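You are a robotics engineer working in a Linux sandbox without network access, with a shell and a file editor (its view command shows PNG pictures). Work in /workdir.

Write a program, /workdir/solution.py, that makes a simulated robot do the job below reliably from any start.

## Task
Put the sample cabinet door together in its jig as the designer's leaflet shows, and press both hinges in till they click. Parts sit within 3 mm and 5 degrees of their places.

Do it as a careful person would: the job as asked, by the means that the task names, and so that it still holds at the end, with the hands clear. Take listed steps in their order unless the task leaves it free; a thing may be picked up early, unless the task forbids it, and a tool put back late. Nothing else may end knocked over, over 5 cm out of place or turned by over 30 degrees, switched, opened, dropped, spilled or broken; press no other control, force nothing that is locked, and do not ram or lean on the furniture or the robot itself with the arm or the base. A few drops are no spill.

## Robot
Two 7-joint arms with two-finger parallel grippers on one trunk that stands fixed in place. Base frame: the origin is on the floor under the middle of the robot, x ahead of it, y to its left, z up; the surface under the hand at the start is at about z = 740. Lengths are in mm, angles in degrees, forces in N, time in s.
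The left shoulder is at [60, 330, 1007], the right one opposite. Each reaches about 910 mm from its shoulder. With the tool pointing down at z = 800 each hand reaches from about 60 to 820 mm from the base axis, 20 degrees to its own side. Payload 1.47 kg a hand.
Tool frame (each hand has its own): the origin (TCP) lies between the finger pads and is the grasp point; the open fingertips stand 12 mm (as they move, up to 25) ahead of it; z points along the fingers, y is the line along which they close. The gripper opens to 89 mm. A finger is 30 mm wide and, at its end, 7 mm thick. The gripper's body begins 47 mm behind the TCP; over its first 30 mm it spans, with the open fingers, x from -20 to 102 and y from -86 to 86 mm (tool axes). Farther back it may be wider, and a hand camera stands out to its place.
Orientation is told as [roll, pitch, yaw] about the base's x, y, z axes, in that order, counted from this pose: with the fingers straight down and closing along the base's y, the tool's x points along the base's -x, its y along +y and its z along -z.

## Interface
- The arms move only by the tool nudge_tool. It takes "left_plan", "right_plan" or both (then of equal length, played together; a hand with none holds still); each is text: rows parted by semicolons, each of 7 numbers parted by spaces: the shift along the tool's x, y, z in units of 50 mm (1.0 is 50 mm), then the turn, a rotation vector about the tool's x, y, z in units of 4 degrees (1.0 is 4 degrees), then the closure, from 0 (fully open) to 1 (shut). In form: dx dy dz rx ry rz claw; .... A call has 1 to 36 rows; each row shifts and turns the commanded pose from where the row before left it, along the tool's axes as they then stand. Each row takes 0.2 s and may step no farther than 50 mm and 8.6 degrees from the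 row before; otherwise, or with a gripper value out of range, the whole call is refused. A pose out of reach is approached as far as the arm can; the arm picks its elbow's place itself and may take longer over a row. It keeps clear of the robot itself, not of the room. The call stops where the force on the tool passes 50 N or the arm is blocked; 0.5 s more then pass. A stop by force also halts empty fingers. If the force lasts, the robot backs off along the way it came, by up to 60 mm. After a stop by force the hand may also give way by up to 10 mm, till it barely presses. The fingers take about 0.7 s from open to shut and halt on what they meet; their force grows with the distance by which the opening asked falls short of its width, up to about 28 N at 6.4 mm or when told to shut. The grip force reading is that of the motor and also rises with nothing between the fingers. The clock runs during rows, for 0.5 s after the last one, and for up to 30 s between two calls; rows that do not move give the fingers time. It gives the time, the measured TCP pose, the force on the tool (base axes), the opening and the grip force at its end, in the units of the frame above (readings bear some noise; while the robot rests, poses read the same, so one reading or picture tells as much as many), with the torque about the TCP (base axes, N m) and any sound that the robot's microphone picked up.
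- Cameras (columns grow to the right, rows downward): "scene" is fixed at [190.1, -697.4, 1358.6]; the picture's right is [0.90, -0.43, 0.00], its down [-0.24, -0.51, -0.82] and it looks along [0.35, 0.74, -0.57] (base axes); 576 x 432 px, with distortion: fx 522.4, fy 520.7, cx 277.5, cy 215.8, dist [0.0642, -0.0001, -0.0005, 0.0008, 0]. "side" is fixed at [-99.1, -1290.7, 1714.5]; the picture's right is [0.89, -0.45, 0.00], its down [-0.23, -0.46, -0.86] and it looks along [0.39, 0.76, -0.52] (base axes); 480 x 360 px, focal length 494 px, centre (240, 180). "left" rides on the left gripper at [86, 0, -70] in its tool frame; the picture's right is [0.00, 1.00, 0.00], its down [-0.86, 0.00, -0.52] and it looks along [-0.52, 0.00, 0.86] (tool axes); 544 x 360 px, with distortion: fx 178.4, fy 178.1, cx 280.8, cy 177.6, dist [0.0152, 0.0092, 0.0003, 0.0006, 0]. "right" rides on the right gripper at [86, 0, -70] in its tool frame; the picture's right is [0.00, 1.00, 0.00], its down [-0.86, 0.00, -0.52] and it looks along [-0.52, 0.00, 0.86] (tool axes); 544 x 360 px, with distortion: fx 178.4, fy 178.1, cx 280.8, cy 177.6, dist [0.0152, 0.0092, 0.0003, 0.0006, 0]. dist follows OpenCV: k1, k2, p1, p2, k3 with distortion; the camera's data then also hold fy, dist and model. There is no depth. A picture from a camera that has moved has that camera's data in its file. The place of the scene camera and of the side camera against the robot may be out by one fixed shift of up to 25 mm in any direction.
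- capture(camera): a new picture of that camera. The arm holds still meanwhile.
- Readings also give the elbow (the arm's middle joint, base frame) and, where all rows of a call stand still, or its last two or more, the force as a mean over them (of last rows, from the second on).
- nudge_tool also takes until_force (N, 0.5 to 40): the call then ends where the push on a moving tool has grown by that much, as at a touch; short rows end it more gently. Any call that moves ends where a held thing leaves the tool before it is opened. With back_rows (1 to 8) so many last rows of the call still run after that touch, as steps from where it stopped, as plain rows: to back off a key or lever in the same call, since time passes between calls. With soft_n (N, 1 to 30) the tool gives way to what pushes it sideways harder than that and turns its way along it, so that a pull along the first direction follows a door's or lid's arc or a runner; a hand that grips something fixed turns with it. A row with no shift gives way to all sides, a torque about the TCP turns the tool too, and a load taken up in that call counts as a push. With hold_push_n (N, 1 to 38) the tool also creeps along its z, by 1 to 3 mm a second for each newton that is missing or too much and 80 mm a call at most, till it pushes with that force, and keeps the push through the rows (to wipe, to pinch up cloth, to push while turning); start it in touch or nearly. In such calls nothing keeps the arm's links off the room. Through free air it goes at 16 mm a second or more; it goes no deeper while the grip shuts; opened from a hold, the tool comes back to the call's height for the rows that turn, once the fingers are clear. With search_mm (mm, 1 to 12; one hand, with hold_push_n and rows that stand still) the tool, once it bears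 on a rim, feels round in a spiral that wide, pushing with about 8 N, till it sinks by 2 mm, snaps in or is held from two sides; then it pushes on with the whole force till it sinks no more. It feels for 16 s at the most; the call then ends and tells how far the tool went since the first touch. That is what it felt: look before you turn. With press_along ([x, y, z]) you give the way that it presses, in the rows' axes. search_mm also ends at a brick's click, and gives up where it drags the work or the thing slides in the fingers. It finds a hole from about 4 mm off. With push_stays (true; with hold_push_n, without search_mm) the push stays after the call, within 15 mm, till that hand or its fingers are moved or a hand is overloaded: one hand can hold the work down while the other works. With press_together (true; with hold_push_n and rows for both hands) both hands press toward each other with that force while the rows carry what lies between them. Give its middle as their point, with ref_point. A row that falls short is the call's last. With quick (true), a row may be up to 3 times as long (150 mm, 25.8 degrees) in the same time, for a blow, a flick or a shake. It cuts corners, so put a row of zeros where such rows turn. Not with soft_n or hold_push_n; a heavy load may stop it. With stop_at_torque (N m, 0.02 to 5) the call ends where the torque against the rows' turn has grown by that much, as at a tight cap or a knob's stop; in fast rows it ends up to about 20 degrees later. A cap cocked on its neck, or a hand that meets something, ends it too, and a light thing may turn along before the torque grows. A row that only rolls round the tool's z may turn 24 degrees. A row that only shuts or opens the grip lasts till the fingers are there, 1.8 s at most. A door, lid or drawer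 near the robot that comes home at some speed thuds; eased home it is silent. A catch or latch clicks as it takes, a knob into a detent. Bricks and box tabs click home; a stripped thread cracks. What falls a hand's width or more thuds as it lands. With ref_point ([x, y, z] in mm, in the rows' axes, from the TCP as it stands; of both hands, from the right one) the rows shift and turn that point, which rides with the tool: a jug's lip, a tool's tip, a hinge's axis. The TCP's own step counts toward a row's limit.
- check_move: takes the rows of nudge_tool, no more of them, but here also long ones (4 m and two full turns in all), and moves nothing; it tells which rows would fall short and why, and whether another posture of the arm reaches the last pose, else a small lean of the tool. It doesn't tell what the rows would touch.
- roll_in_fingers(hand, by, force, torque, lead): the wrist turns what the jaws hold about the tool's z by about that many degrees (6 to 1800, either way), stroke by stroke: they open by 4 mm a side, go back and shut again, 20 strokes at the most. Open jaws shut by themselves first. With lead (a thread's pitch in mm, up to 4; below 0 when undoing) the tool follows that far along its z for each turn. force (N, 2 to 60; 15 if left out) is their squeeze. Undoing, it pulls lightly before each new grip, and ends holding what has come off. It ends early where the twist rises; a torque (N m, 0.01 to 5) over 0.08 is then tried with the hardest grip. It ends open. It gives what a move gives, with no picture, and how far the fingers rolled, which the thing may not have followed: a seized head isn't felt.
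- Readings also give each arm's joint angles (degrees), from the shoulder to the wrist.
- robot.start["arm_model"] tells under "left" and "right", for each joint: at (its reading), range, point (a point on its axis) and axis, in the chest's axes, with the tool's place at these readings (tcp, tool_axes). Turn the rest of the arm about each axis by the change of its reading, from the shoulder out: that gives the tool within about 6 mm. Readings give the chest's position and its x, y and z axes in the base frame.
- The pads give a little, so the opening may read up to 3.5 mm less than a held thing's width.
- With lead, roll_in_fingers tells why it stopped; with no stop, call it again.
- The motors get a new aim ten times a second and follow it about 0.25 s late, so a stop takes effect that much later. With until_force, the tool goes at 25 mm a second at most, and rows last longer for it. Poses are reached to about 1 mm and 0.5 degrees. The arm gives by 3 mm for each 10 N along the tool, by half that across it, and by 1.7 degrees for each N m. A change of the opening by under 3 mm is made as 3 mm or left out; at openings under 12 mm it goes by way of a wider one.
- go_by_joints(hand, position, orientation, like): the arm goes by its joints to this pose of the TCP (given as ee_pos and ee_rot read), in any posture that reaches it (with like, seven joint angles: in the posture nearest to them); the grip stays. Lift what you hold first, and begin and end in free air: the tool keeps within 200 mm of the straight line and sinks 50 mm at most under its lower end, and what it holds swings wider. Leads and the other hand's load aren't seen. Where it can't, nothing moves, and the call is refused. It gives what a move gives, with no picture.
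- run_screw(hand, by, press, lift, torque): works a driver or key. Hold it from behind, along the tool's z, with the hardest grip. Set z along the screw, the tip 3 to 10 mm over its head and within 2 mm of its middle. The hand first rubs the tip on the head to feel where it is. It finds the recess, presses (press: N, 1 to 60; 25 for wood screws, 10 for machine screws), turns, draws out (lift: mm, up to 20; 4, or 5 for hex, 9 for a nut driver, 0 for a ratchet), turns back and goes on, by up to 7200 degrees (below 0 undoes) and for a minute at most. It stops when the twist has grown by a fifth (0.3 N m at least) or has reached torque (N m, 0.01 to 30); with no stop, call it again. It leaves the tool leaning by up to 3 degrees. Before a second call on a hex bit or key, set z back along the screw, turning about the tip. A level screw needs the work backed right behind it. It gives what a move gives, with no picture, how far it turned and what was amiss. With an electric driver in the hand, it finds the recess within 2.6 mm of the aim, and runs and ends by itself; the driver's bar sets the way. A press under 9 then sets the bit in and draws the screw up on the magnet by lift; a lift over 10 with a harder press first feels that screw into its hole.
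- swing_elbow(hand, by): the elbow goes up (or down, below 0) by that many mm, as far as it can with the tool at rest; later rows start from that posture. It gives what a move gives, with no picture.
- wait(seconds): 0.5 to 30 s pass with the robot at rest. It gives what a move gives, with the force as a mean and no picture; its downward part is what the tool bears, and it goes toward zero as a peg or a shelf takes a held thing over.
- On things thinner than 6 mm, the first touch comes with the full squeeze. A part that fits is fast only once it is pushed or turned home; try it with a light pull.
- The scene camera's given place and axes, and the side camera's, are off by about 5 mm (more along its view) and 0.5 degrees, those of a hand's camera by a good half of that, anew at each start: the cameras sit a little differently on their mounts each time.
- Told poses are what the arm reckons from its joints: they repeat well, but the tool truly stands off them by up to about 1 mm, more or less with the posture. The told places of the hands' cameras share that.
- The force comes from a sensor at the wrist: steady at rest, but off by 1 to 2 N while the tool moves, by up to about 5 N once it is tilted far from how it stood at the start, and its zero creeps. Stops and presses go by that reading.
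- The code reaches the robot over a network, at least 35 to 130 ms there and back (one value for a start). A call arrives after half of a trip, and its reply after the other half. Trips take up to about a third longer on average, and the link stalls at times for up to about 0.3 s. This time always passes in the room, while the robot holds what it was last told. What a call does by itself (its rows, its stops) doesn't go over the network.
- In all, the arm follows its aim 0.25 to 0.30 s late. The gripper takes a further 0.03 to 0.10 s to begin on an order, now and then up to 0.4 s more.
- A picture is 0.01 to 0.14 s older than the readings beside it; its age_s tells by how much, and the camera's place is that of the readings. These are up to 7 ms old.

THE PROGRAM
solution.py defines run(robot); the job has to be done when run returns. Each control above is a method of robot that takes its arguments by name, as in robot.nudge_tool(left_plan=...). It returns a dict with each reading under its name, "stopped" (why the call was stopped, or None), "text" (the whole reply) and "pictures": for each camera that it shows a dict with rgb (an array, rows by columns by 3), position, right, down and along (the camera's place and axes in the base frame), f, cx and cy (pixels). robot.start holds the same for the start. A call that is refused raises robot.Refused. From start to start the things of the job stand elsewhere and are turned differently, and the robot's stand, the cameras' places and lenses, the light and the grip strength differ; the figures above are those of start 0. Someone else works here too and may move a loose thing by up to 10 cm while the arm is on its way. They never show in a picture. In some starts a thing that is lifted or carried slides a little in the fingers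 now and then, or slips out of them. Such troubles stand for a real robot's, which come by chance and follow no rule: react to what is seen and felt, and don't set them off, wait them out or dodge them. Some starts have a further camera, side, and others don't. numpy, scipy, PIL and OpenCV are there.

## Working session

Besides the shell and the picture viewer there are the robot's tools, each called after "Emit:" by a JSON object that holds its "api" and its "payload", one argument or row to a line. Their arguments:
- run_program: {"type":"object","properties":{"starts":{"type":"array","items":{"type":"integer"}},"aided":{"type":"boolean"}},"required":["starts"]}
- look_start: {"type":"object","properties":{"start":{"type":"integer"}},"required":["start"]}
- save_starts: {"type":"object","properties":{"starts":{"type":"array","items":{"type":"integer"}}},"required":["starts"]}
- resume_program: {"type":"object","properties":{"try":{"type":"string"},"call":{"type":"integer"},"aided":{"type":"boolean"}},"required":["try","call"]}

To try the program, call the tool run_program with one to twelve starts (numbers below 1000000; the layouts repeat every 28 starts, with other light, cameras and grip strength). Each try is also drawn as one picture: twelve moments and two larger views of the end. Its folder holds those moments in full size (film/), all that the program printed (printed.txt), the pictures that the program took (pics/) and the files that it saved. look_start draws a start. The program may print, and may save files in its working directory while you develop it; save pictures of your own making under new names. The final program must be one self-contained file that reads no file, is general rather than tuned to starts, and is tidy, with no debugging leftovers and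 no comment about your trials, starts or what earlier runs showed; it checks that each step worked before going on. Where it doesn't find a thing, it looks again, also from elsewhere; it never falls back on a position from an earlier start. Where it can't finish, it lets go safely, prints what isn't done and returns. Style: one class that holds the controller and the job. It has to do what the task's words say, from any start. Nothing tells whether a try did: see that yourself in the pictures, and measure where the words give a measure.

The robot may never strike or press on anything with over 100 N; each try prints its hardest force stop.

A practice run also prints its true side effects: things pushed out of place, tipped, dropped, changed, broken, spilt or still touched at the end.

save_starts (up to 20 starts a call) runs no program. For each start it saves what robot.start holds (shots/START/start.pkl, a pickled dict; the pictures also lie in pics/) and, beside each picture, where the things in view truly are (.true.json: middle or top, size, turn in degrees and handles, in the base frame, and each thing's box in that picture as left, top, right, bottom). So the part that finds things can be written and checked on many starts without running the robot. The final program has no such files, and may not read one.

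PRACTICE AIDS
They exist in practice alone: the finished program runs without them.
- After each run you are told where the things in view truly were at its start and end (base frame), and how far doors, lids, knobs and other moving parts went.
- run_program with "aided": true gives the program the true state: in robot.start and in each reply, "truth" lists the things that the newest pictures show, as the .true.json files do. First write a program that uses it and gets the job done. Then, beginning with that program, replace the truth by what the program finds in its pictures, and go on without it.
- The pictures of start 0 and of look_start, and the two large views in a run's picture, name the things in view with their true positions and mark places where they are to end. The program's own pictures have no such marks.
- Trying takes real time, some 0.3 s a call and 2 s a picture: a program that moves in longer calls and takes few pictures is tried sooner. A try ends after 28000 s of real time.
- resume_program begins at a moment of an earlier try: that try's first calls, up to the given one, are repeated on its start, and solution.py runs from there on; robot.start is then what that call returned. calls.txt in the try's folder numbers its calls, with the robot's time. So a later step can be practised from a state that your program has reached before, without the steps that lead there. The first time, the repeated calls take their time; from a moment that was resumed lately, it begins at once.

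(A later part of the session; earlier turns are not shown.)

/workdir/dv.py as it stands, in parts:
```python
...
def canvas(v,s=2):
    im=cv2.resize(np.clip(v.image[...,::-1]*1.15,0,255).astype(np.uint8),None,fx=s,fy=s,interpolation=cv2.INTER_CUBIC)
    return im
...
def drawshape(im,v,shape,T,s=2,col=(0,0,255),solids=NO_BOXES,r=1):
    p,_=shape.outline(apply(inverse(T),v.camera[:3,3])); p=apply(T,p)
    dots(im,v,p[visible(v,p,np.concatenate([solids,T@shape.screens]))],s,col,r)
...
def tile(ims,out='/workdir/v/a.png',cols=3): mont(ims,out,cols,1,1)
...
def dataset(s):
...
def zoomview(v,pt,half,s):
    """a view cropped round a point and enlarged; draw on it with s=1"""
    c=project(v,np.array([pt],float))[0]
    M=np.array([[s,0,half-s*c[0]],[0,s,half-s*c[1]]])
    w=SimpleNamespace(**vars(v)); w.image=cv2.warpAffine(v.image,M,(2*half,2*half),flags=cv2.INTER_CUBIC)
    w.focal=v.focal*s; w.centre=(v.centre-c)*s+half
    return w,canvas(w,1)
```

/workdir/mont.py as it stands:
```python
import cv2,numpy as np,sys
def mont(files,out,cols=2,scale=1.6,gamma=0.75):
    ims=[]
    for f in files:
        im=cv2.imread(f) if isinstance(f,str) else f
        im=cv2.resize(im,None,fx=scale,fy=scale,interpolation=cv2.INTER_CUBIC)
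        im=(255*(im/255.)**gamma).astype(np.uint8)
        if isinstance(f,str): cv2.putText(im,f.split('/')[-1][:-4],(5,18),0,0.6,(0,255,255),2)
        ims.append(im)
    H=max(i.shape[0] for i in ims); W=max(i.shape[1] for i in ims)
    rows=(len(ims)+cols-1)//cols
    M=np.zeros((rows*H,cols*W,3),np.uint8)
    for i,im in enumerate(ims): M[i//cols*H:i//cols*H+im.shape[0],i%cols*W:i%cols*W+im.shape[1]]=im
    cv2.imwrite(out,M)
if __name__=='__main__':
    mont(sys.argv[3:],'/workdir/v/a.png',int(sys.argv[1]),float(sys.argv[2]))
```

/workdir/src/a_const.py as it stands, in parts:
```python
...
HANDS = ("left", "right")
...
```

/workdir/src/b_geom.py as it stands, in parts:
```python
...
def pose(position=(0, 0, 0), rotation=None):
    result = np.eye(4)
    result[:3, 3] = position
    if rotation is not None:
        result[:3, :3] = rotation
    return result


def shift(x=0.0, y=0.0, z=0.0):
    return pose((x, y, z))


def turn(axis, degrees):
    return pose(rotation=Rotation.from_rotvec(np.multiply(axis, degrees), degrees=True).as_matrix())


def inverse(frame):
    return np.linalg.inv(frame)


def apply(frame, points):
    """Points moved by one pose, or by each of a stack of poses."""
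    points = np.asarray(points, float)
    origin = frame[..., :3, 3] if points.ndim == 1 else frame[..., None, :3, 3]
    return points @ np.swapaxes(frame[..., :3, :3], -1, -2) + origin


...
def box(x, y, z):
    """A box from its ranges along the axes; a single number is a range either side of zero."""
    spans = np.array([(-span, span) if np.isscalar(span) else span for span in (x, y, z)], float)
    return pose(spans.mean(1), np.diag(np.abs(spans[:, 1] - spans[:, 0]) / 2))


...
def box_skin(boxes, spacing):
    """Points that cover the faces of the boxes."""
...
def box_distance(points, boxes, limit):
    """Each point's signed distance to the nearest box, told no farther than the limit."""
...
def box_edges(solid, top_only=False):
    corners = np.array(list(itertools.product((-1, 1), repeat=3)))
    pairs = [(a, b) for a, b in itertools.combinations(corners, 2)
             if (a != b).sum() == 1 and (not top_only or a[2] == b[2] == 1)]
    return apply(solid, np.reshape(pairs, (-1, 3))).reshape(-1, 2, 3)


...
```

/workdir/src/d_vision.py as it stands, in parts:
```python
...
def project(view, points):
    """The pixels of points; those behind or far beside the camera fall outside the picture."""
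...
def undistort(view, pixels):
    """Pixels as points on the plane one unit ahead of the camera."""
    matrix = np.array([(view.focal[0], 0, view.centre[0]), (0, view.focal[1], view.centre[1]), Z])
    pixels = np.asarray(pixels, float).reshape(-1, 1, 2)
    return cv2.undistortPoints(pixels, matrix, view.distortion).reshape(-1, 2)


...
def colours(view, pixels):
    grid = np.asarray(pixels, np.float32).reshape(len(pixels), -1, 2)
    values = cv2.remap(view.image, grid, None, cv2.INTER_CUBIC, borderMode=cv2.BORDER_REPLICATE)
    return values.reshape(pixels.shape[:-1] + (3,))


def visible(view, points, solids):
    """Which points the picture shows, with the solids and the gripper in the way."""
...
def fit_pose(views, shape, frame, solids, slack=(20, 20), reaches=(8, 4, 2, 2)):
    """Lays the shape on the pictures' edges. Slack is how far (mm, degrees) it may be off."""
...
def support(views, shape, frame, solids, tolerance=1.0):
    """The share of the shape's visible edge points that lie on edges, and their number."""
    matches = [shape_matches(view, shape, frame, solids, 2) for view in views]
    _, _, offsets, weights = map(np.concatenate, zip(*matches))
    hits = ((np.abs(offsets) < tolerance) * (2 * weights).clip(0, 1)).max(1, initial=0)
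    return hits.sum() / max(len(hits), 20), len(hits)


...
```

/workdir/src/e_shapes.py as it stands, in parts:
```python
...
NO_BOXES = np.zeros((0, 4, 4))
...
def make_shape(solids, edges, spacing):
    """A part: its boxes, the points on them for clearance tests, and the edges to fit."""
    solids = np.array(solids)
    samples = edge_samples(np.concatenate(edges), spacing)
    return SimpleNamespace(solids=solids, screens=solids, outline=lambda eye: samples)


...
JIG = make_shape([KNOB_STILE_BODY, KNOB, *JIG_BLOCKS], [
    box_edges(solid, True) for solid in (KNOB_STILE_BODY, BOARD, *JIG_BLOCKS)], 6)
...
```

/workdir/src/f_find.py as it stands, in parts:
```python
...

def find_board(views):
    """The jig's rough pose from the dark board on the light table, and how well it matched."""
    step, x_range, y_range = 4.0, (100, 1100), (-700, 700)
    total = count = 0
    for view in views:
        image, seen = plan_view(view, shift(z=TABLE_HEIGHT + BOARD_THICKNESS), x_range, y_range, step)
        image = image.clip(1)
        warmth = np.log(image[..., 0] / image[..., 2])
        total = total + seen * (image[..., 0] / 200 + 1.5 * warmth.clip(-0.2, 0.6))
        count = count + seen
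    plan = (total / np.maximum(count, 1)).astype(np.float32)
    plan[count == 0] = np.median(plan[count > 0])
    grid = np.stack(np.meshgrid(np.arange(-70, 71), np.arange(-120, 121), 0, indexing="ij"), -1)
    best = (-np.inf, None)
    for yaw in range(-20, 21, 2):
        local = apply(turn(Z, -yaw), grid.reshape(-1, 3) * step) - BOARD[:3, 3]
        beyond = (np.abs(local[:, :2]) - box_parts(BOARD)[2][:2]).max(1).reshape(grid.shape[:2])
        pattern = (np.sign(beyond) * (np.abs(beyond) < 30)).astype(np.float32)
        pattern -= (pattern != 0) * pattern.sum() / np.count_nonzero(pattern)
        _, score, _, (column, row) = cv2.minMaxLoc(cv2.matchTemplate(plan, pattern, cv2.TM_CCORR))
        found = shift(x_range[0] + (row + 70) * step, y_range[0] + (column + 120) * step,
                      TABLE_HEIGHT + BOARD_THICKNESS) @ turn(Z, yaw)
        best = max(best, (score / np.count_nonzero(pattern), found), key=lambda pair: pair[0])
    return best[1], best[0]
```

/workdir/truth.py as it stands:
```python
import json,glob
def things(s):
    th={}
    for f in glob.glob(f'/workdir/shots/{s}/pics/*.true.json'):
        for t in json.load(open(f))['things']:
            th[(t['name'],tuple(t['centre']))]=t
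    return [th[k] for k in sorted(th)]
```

View /workdir/v/a.png

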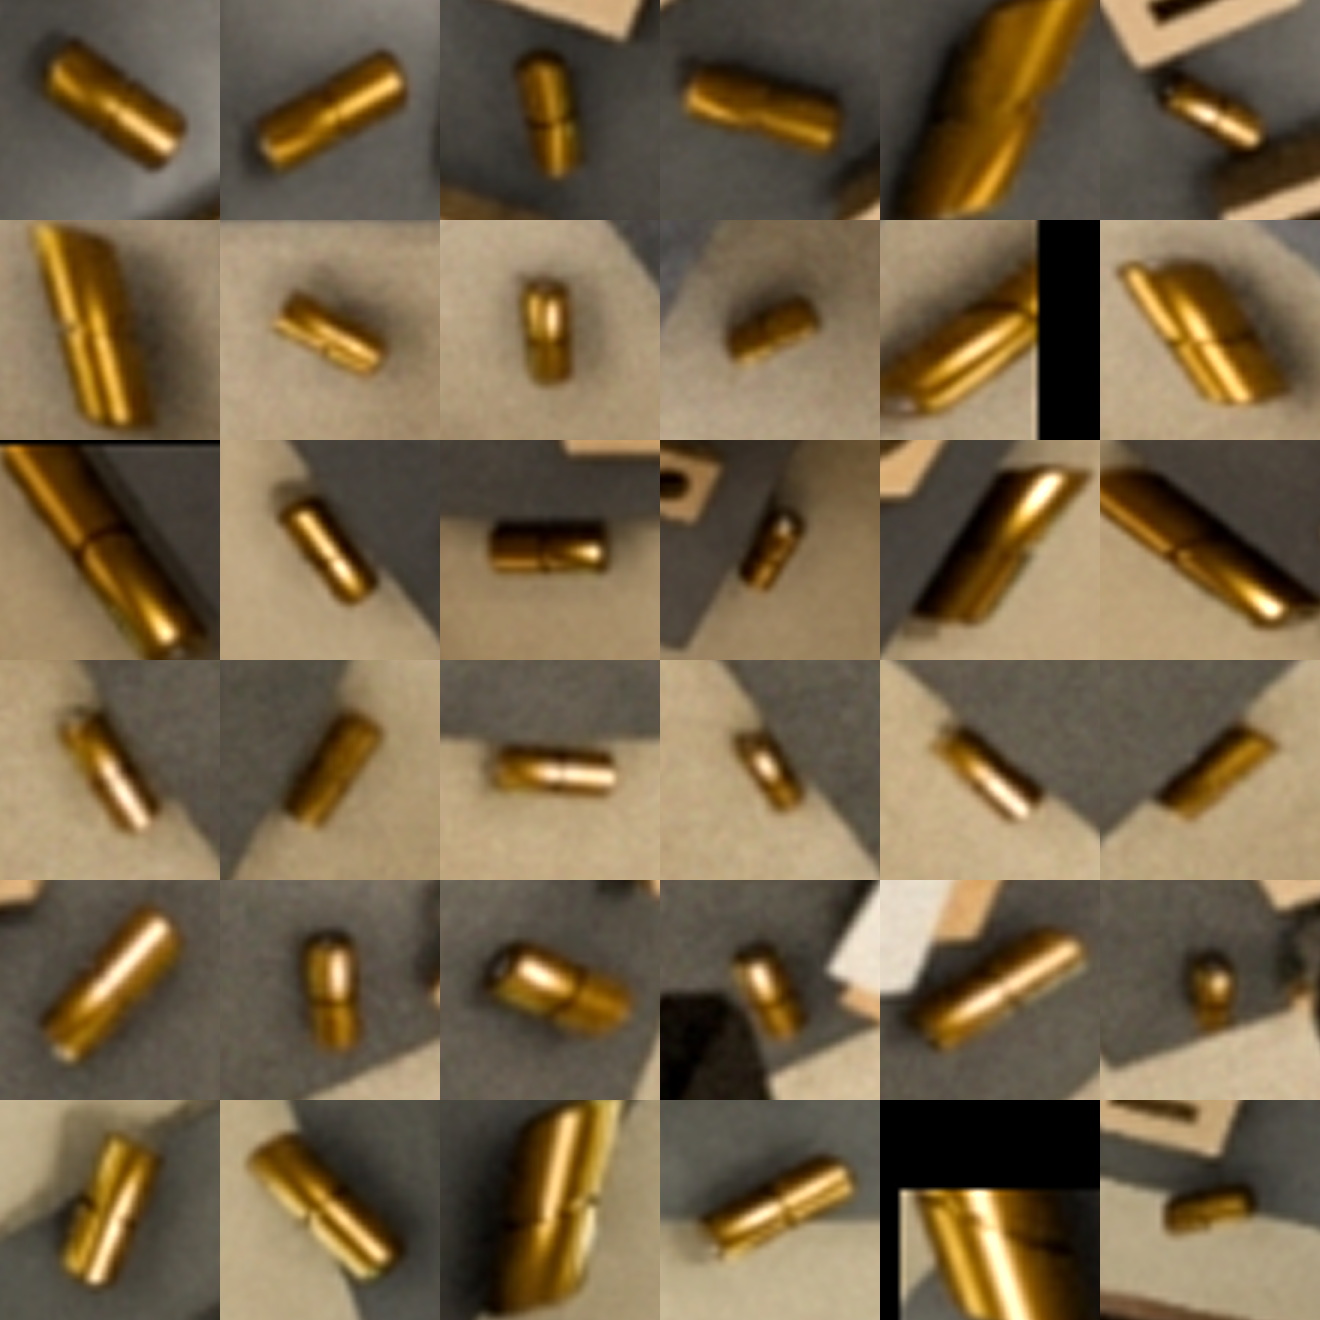

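```bash
cd /workdir && python3 - <<'EOF'
s=open('src/e_shapes.py').read()
s+='''
# A part's own frame is the jig's frame moved to the part's middle, as the part sits in the door.
RAIL_PITCH, RAIL_LENGTH, TENON_LENGTH = 177.5, 107.0, 18.0
RAIL_BODY = box(11, 22.5, RAIL_LENGTH / 2)
TENONS = np.array([shift(z=end * 62.5) @ box(4, 13.5, TENON_LENGTH / 2) for end in (-1, 1)])
TENON_EDGES = np.array(
    [((x, y, end * 55), (x, y, end * 69)) for x in (-4, 4) for y in (-13.5, 13.5) for end in (-1, 1)]
    + [((x, -11, end * 71.5), (x, 11, end * 71.5)) for x in (-1.5, 1.5) for end in (-1, 1)])
RAIL = make_shape([RAIL_BODY, *TENONS], [box_edges(RAIL_BODY), TENON_EDGES], 5)
RAIL.screens = np.array([RAIL_BODY, *(TENONS @ box(1, 1, 0.72))])
SLAT_BODY = box(4, 73, 20)
SLAT = make_shape([SLAT_BODY], [box_edges(SLAT_BODY)], 4)
'''
open('src/e_shapes.py','w').write(s)
s=open('src/f_find.py').read()
s+='''

def surface_colour(views, points, solids):
    """The usual colour that the views show at these points, or None."""
    samples = np.concatenate([np.zeros((0, 3))] + [
        colours(view, project(view, points[seen])) for view in views
        for seen in [visible(view, points, solids)] if seen.any()])
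    return np.median(samples, 0) if len(samples) else None


def warmth(colour):
    """Zero for white and grey, one for the jig's wooden blocks, far more for brass."""
    colour = colour.clip(0) + 8
    return np.log(colour[..., 0] / colour[..., 2]) / WOOD_WARMTH


def white_quads(view):
    """The corners, undistorted, of the white four-sided patches in the picture."""
    image = cv2.GaussianBlur(view.image, (0, 0), 0.6)
    whiteness = image[..., 2] - 1.5 * (image[..., 0] - image[..., 2]).clip(0)
    for level in range(90, 215, 10):
        mask = cv2.morphologyEx((whiteness > level).astype(np.uint8), cv2.MORPH_OPEN, np.ones((3, 3)))
        for contour in cv2.findContours(mask, cv2.RETR_LIST, cv2.CHAIN_APPROX_NONE)[0]:
            if not 200 < cv2.contourArea(contour) < 30000:
                continue
            outline = (undistort(view, contour) * view.focal[0]).astype(np.float32)
            corners = enclosing_quad(cv2.convexHull(outline)[:, 0])
            if corners is not None and cv2.contourArea(outline) > 0.85 * cv2.contourArea(corners):
                yield corners / view.focal[0]


def enclosing_quad(hull):
    """Drops the sides of a convex polygon that matter least until four are left."""
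    points = cv2.approxPolyDP(hull, 0.8, True)[:, 0].astype(float)
    while len(points) > 4:
        sides = np.roll(points, -1, 0) - points
        before, after = np.roll(sides, 1, 0), np.roll(sides, -1, 0)
        bend = cross_2d(before, after)
        stretch = cross_2d(sides, after) / np.where(bend > 1e-6, bend, np.nan)
        drop = np.argmin(np.nan_to_num(stretch * cross_2d(before, sides), nan=np.inf))
        points[drop] += np.nan_to_num(stretch[drop]) * before[drop]
        points = np.delete(points, (drop + 1) % len(points), 0)
    return points.astype(np.float32) if len(points) == 4 else None


def cross_2d(first, second):
    return first[..., 0] * second[..., 1] - first[..., 1] * second[..., 0]


def rail_guesses(view):
    """Poses of a rail that would show one of its long faces as one of the white patches."""
    for corners, (half, depth, roll), start in itertools.product(
            white_quads(view), ((22.5, 11, 0), (11, 22.5, 90)), (0, 1)):
        face = np.array([(-1, -1, 0), (1, -1, 0), (1, 1, 0), (-1, 1, 0)]) * (half, RAIL_LENGTH / 2, 0)
        _, turns, shifts, errors = cv2.solvePnPGeneric(
            face, np.roll(corners, start, 0), np.eye(3), None, flags=cv2.SOLVEPNP_IPPE)
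        for rotation, position, error in zip(turns, shifts, errors):
            if error[0] * view.focal[0] < 1.5:
                found = pose(position[:, 0], cv2.Rodrigues(rotation)[0])
                behind = np.sign(found[:3, 2] @ found[:3, 3]) * depth
                yield (view.camera @ found @ shift(z=behind)
                       @ pose(rotation=np.transpose([Z, X, Y])) @ turn(Z, roll))


def same_place(first, second, distance, angle):
    """Whether two poses of a box agree, half turns about its axes aside."""
    return (np.linalg.norm(first[:3, 3] - second[:3, 3]) < distance and np.abs(
        (first[:3, :3] * second[:3, :3]).sum(0)).min() > np.cos(np.radians(angle)))


def rail_score(views, frame, solids):
    """How well edges and colours bear out a rail at this pose; about 0.7 for a true one."""
    share, _ = support(views, RAIL, frame, solids)
    screens = np.concatenate([solids, frame @ RAIL.screens])
    body = surface_colour(views, apply(frame, box_skin([RAIL_BODY], 20)), screens)
    tenon = surface_colour(views, apply(frame, [(x, y, z) for x in (-4, 4) for y in (-7, 7)
                                                for z in (-64, 64)]), screens)
    if body is None or tenon is None:
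        return 0.0
    return share * np.clip(warmth(tenon) - warmth(body), 0, 0.5) * 2


def find_rails(views, jig, solids):
    """The poses of the rails that the views show, the surest first."""
    guesses = []
    for guess in itertools.chain(*map(rail_guesses, views)):
        if on_table(jig, guess[:3, 3]) and not any(same_place(guess, other, 8, 10) for other in guesses):
            guesses.append(guess)
    fits = []
    for guess in guesses:
        near = nearest_views(views, guess[:3, 3], 6)
        frame = fit_pose(near, RAIL, guess, solids, (15, 15), (8, 5, 3, 2))
        if support(near, RAIL, frame, solids)[0] > 0.3 and not any(
                same_place(frame, other, 1.5, 2) for _, other in fits):
            fits.append((rail_score(views, frame, solids), frame))
    rails = []
    for _, frame in sorted(fits, key=lambda fit: -fit[0]):
        others = np.concatenate([solids] + [rail @ RAIL.solids for rail in rails])
        core = apply(frame, box_skin([box(6, 17, 48)], 12))
        if box_distance(core, others, 5).min() > 0 and rail_score(views, frame, others) > 0.35:
            rails.append(fit_pose(views, RAIL, frame, others, (3, 3), (2, 2)))
    return rails


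def on_table(jig, point):
    x, y, z = apply(inverse(jig), point)
    return -270 < x < 400 and abs(y) < 520 and -25 < z < 130


def nearest_views(views, point, count):
    seeing = [view for view in views if visible(view, point[None], NO_BOXES)[0]]
    return sorted(seeing, key=lambda view: np.linalg.norm(view.camera[:3, 3] - point))[:count] or views[:1]
'''
s=s.replace("def find_board","WOOD_WARMTH = 0.4\n\n\ndef find_board",1)
open('src/f_find.py','w').write(s)
EOF
cat >> dv.py <<'EOF'
def balanced(s):
    V,J,C=dataset(s)
    for h in HANDS:
        W=[v for v in V if v.hand==h]
        white=surface_colour(W,apply(J,[(x,y,45) for x in (-8,8) for y in range(-190,191,10)]),J@JIG.solids)
        for v in W: v.image=v.image*(200/white).astype(np.float32)
    return V,J,C
EOF
cat > t1.py <<'EOF'
exec(open('dv.py').read())
import sys
for s in map(int,sys.argv[1:]):
    V,J,C=balanced(s); t0=time.time()
    so=J@JIG.solids
    R=find_rails(V,J,so); T=[t for t in things(s) if 'rail' in t['name']]
    print(s,'%.1fs'%(time.time()-t0),len(R),end=' ')
    for r in R:
        d=min((r[:3,3]-t['centre'] for t in T),key=np.linalg.norm)
        print('| %.2f'%rail_score(V,r,so),d.round(1),np.abs(r[2,:3]).round(2),end='')
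    print()
EOF
python3 t1.py $(seq 0 11)
```

```text
0 7.3s 3 | 0.83 [-0.3 -0.   0.3] [1.   0.01 0.  ]| 0.76 [-0.2 -1.1  0.2] [1. 0. 0.]| 0.72 [-0.2 -0.8  0.3] [1.   0.01 0.  ]
1 5.4s 3 | 0.88 [1.1 0.6 1.1] [0.99 0.13 0.1 ]| 0.84 [ 0.1 -0.4  1.3] [1.   0.01 0.  ]| 0.83 [1.1 0.8 1.2] [0.81 0.59 0.  ]
2 6.2s 4 | 0.90 [0.3 0.  0.2] [1.   0.01 0.  ]| 0.84 [-0.1 -0.3  0.5] [1.   0.01 0.  ]| 0.81 [-0.1  0.6  0.9] [0.78 0.46 0.44]| 0.32 [-39.   92.2 -64.5] [0.29 0.96 0.03]
3 8.2s 3 | 0.86 [ 0.3 -0.5 -0.1] [1.   0.01 0.01]| 0.84 [ 0.4 -0.2  0.4] [1.   0.01 0.  ]| 0.82 [ 0.2 -0.7  0. ] [1.   0.02 0.01]
4 6.8s 4 | 0.86 [ 0.2 -0.2  0.3] [1. 0. 0.]| 0.85 [ 0.2 -0.3  0.1] [1.   0.01 0.  ]| 0.82 [-0.1  0.1  0.4] [1. 0. 0.]| 0.42 [146.4 169.6  52.7] [0.55 0.83 0.04]
5 7.5s 5 | 0.89 [ 0.  -0.  -0.2] [1. 0. 0.]| 0.77 [-0.   0.1 -0.5] [1.   0.01 0.  ]| 0.79 [-0.5 -0.1  0.3] [0.99 0.16 0.05]| 0.38 [ 30.3 127.7  33.4] [0.95 0.32 0.01]| 0.26 [167.  311.1 107.5] [0.31 0.88 0.35]
6 5.9s 2 | 0.83 [0.6 0.5 1.4] [1.   0.01 0.  ]| 0.79 [0.3 0.5 1.7] [1. 0. 0.]
7 6.2s 3 | 0.84 [-0.   0.3  0.4] [0.94 0.   0.35]| 0.78 [-0.3 -0.5  0. ] [1.   0.02 0.  ]| 0.71 [ 0.2 -0.7  0. ] [1. 0. 0.]
8 7.3s 3 | 0.84 [ 0.1 -0.5  0.3] [1.   0.02 0.  ]| 0.80 [-0.3 -0.2  0.4] [1.   0.02 0.  ]| 0.70 [-0.5 -0.2 -0.5] [0.87 0.5  0.01]
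9 8.3s 3 | 0.79 [-0.  -0.4  0.5] [1. 0. 0.]| 0.76 [ 0.2 -0.6  0.4] [1.   0.02 0.  ]| 0.76 [-0.2 -0.6  0.7] [1.   0.02 0.  ]
10 5.7s 3 | 0.81 [ 0.3 -0.   1. ] [0.94 0.33 0.02]| 0.80 [0.5 0.3 0.8] [0.88 0.11 0.47]| 0.74 [-0.1 -0.2  0.2] [1.   0.02 0.  ]
11 9.3s 3 | 0.88 [0.9 0.3 0.2] [0.98 0.16 0.1 ]| 0.84 [ 0.9 -0.1  0.8] [1.   0.02 0.  ]| 0.82 [0.6 0.1 0.8] [1.   0.01 0.  ]
```

```bash
cd /workdir && cat > t2.py <<'EOF'
exec(open('dv.py').read())
V,J,C=balanced(6); c=np.array([512,-364,771.])
tile([zoomview(v,c,150,2.2)[1] for v in nearest_views(V,c,8)],cols=4)
EOF
python3 t2.py
```

```text
(no output)
```

View /workdir/v/a.png

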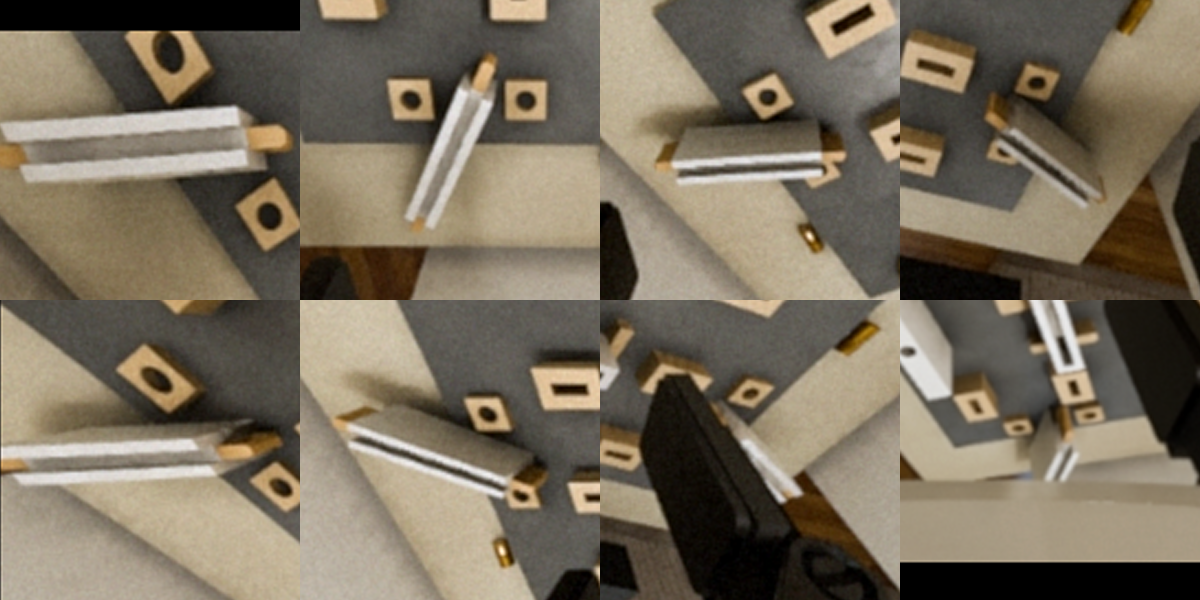

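```bash
cd /workdir && python3 - <<'EOF'
s=open('src/f_find.py').read()
s=s.replace('''    for level in range(90, 215, 10):
        mask = cv2.morphologyEx((whiteness > level).astype(np.uint8), cv2.MORPH_OPEN, np.ones((3, 3)))
''','''    bridged = cv2.morphologyEx(whiteness, cv2.MORPH_CLOSE, np.ones((9, 9)))
    for layer, level in itertools.product((whiteness, bridged), range(90, 215, 10)):
        mask = cv2.morphologyEx((layer > level).astype(np.uint8), cv2.MORPH_OPEN, np.ones((3, 3)))
''')
s=s.replace("rail_score(views, frame, others) > 0.35","rail_score(views, frame, others) > 0.55")
open('src/f_find.py','w').write(s)
EOF
python3 t1.py 6 1 8
cat > t2.py <<'EOF'
exec(open('dv.py').read())
# leaflet: fit a leaning rectangle
LEAF={0:(943,3,-89),1:(947,93,-91),2:(939,51,-90),3:(951,8,-91),4:(854,36,-90),5:(892,93,-90),6:(904,46,-91),7:(888,30,-85),8:(948,66,-89),9:(844,-45,-89),10:(853,-33,-89),11:(943,-57,-91)}
ims=[]
for s in (7,9,4):
    V,J,C=balanced(s); x,y,a=LEAF[s]
    F=shift(x,y,740)@turn(Z,a+90)
    def edges(x0,w,lean,L=300):
        T=shift(x0,0,0)@turn(Y,lean); return apply(T,np.array([(0,-w,0),(0,w,0),(0,-w,0),(0,-w,L),(0,w,0),(0,w,L)],float)).reshape(-1,2,3)
    S=make_shape([box(1,1,1)],[edges(-90,200,30)],5)
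    for v in (V[1],V[6],V[10],V[-1]):
        im=canvas(v,0.85); drawshape(im,v,S,F,0.85); ims.append(im)
tile(ims,cols=4)
EOF
python3 t2.py
```

```text
6 9.9s 3 | 0.83 [0.6 0.5 1.4] [1.   0.01 0.  ]| 0.79 [0.3 0.5 1.7] [1. 0. 0.]| 0.77 [0.4 0.7 1.3] [0.01 1.   0.01]
1 8.6s 3 | 0.88 [1.1 0.6 1.1] [0.99 0.13 0.1 ]| 0.84 [ 0.1 -0.4  1.3] [1.   0.01 0.  ]| 0.83 [1.1 0.8 1.2] [0.81 0.59 0.  ]
8 10.4s 3 | 0.84 [ 0.1 -0.5  0.3] [1.   0.02 0.  ]| 0.80 [-0.3 -0.2  0.4] [1.   0.02 0.  ]| 0.70 [-0.5 -0.2 -0.5] [0.87 0.5  0.01]
```

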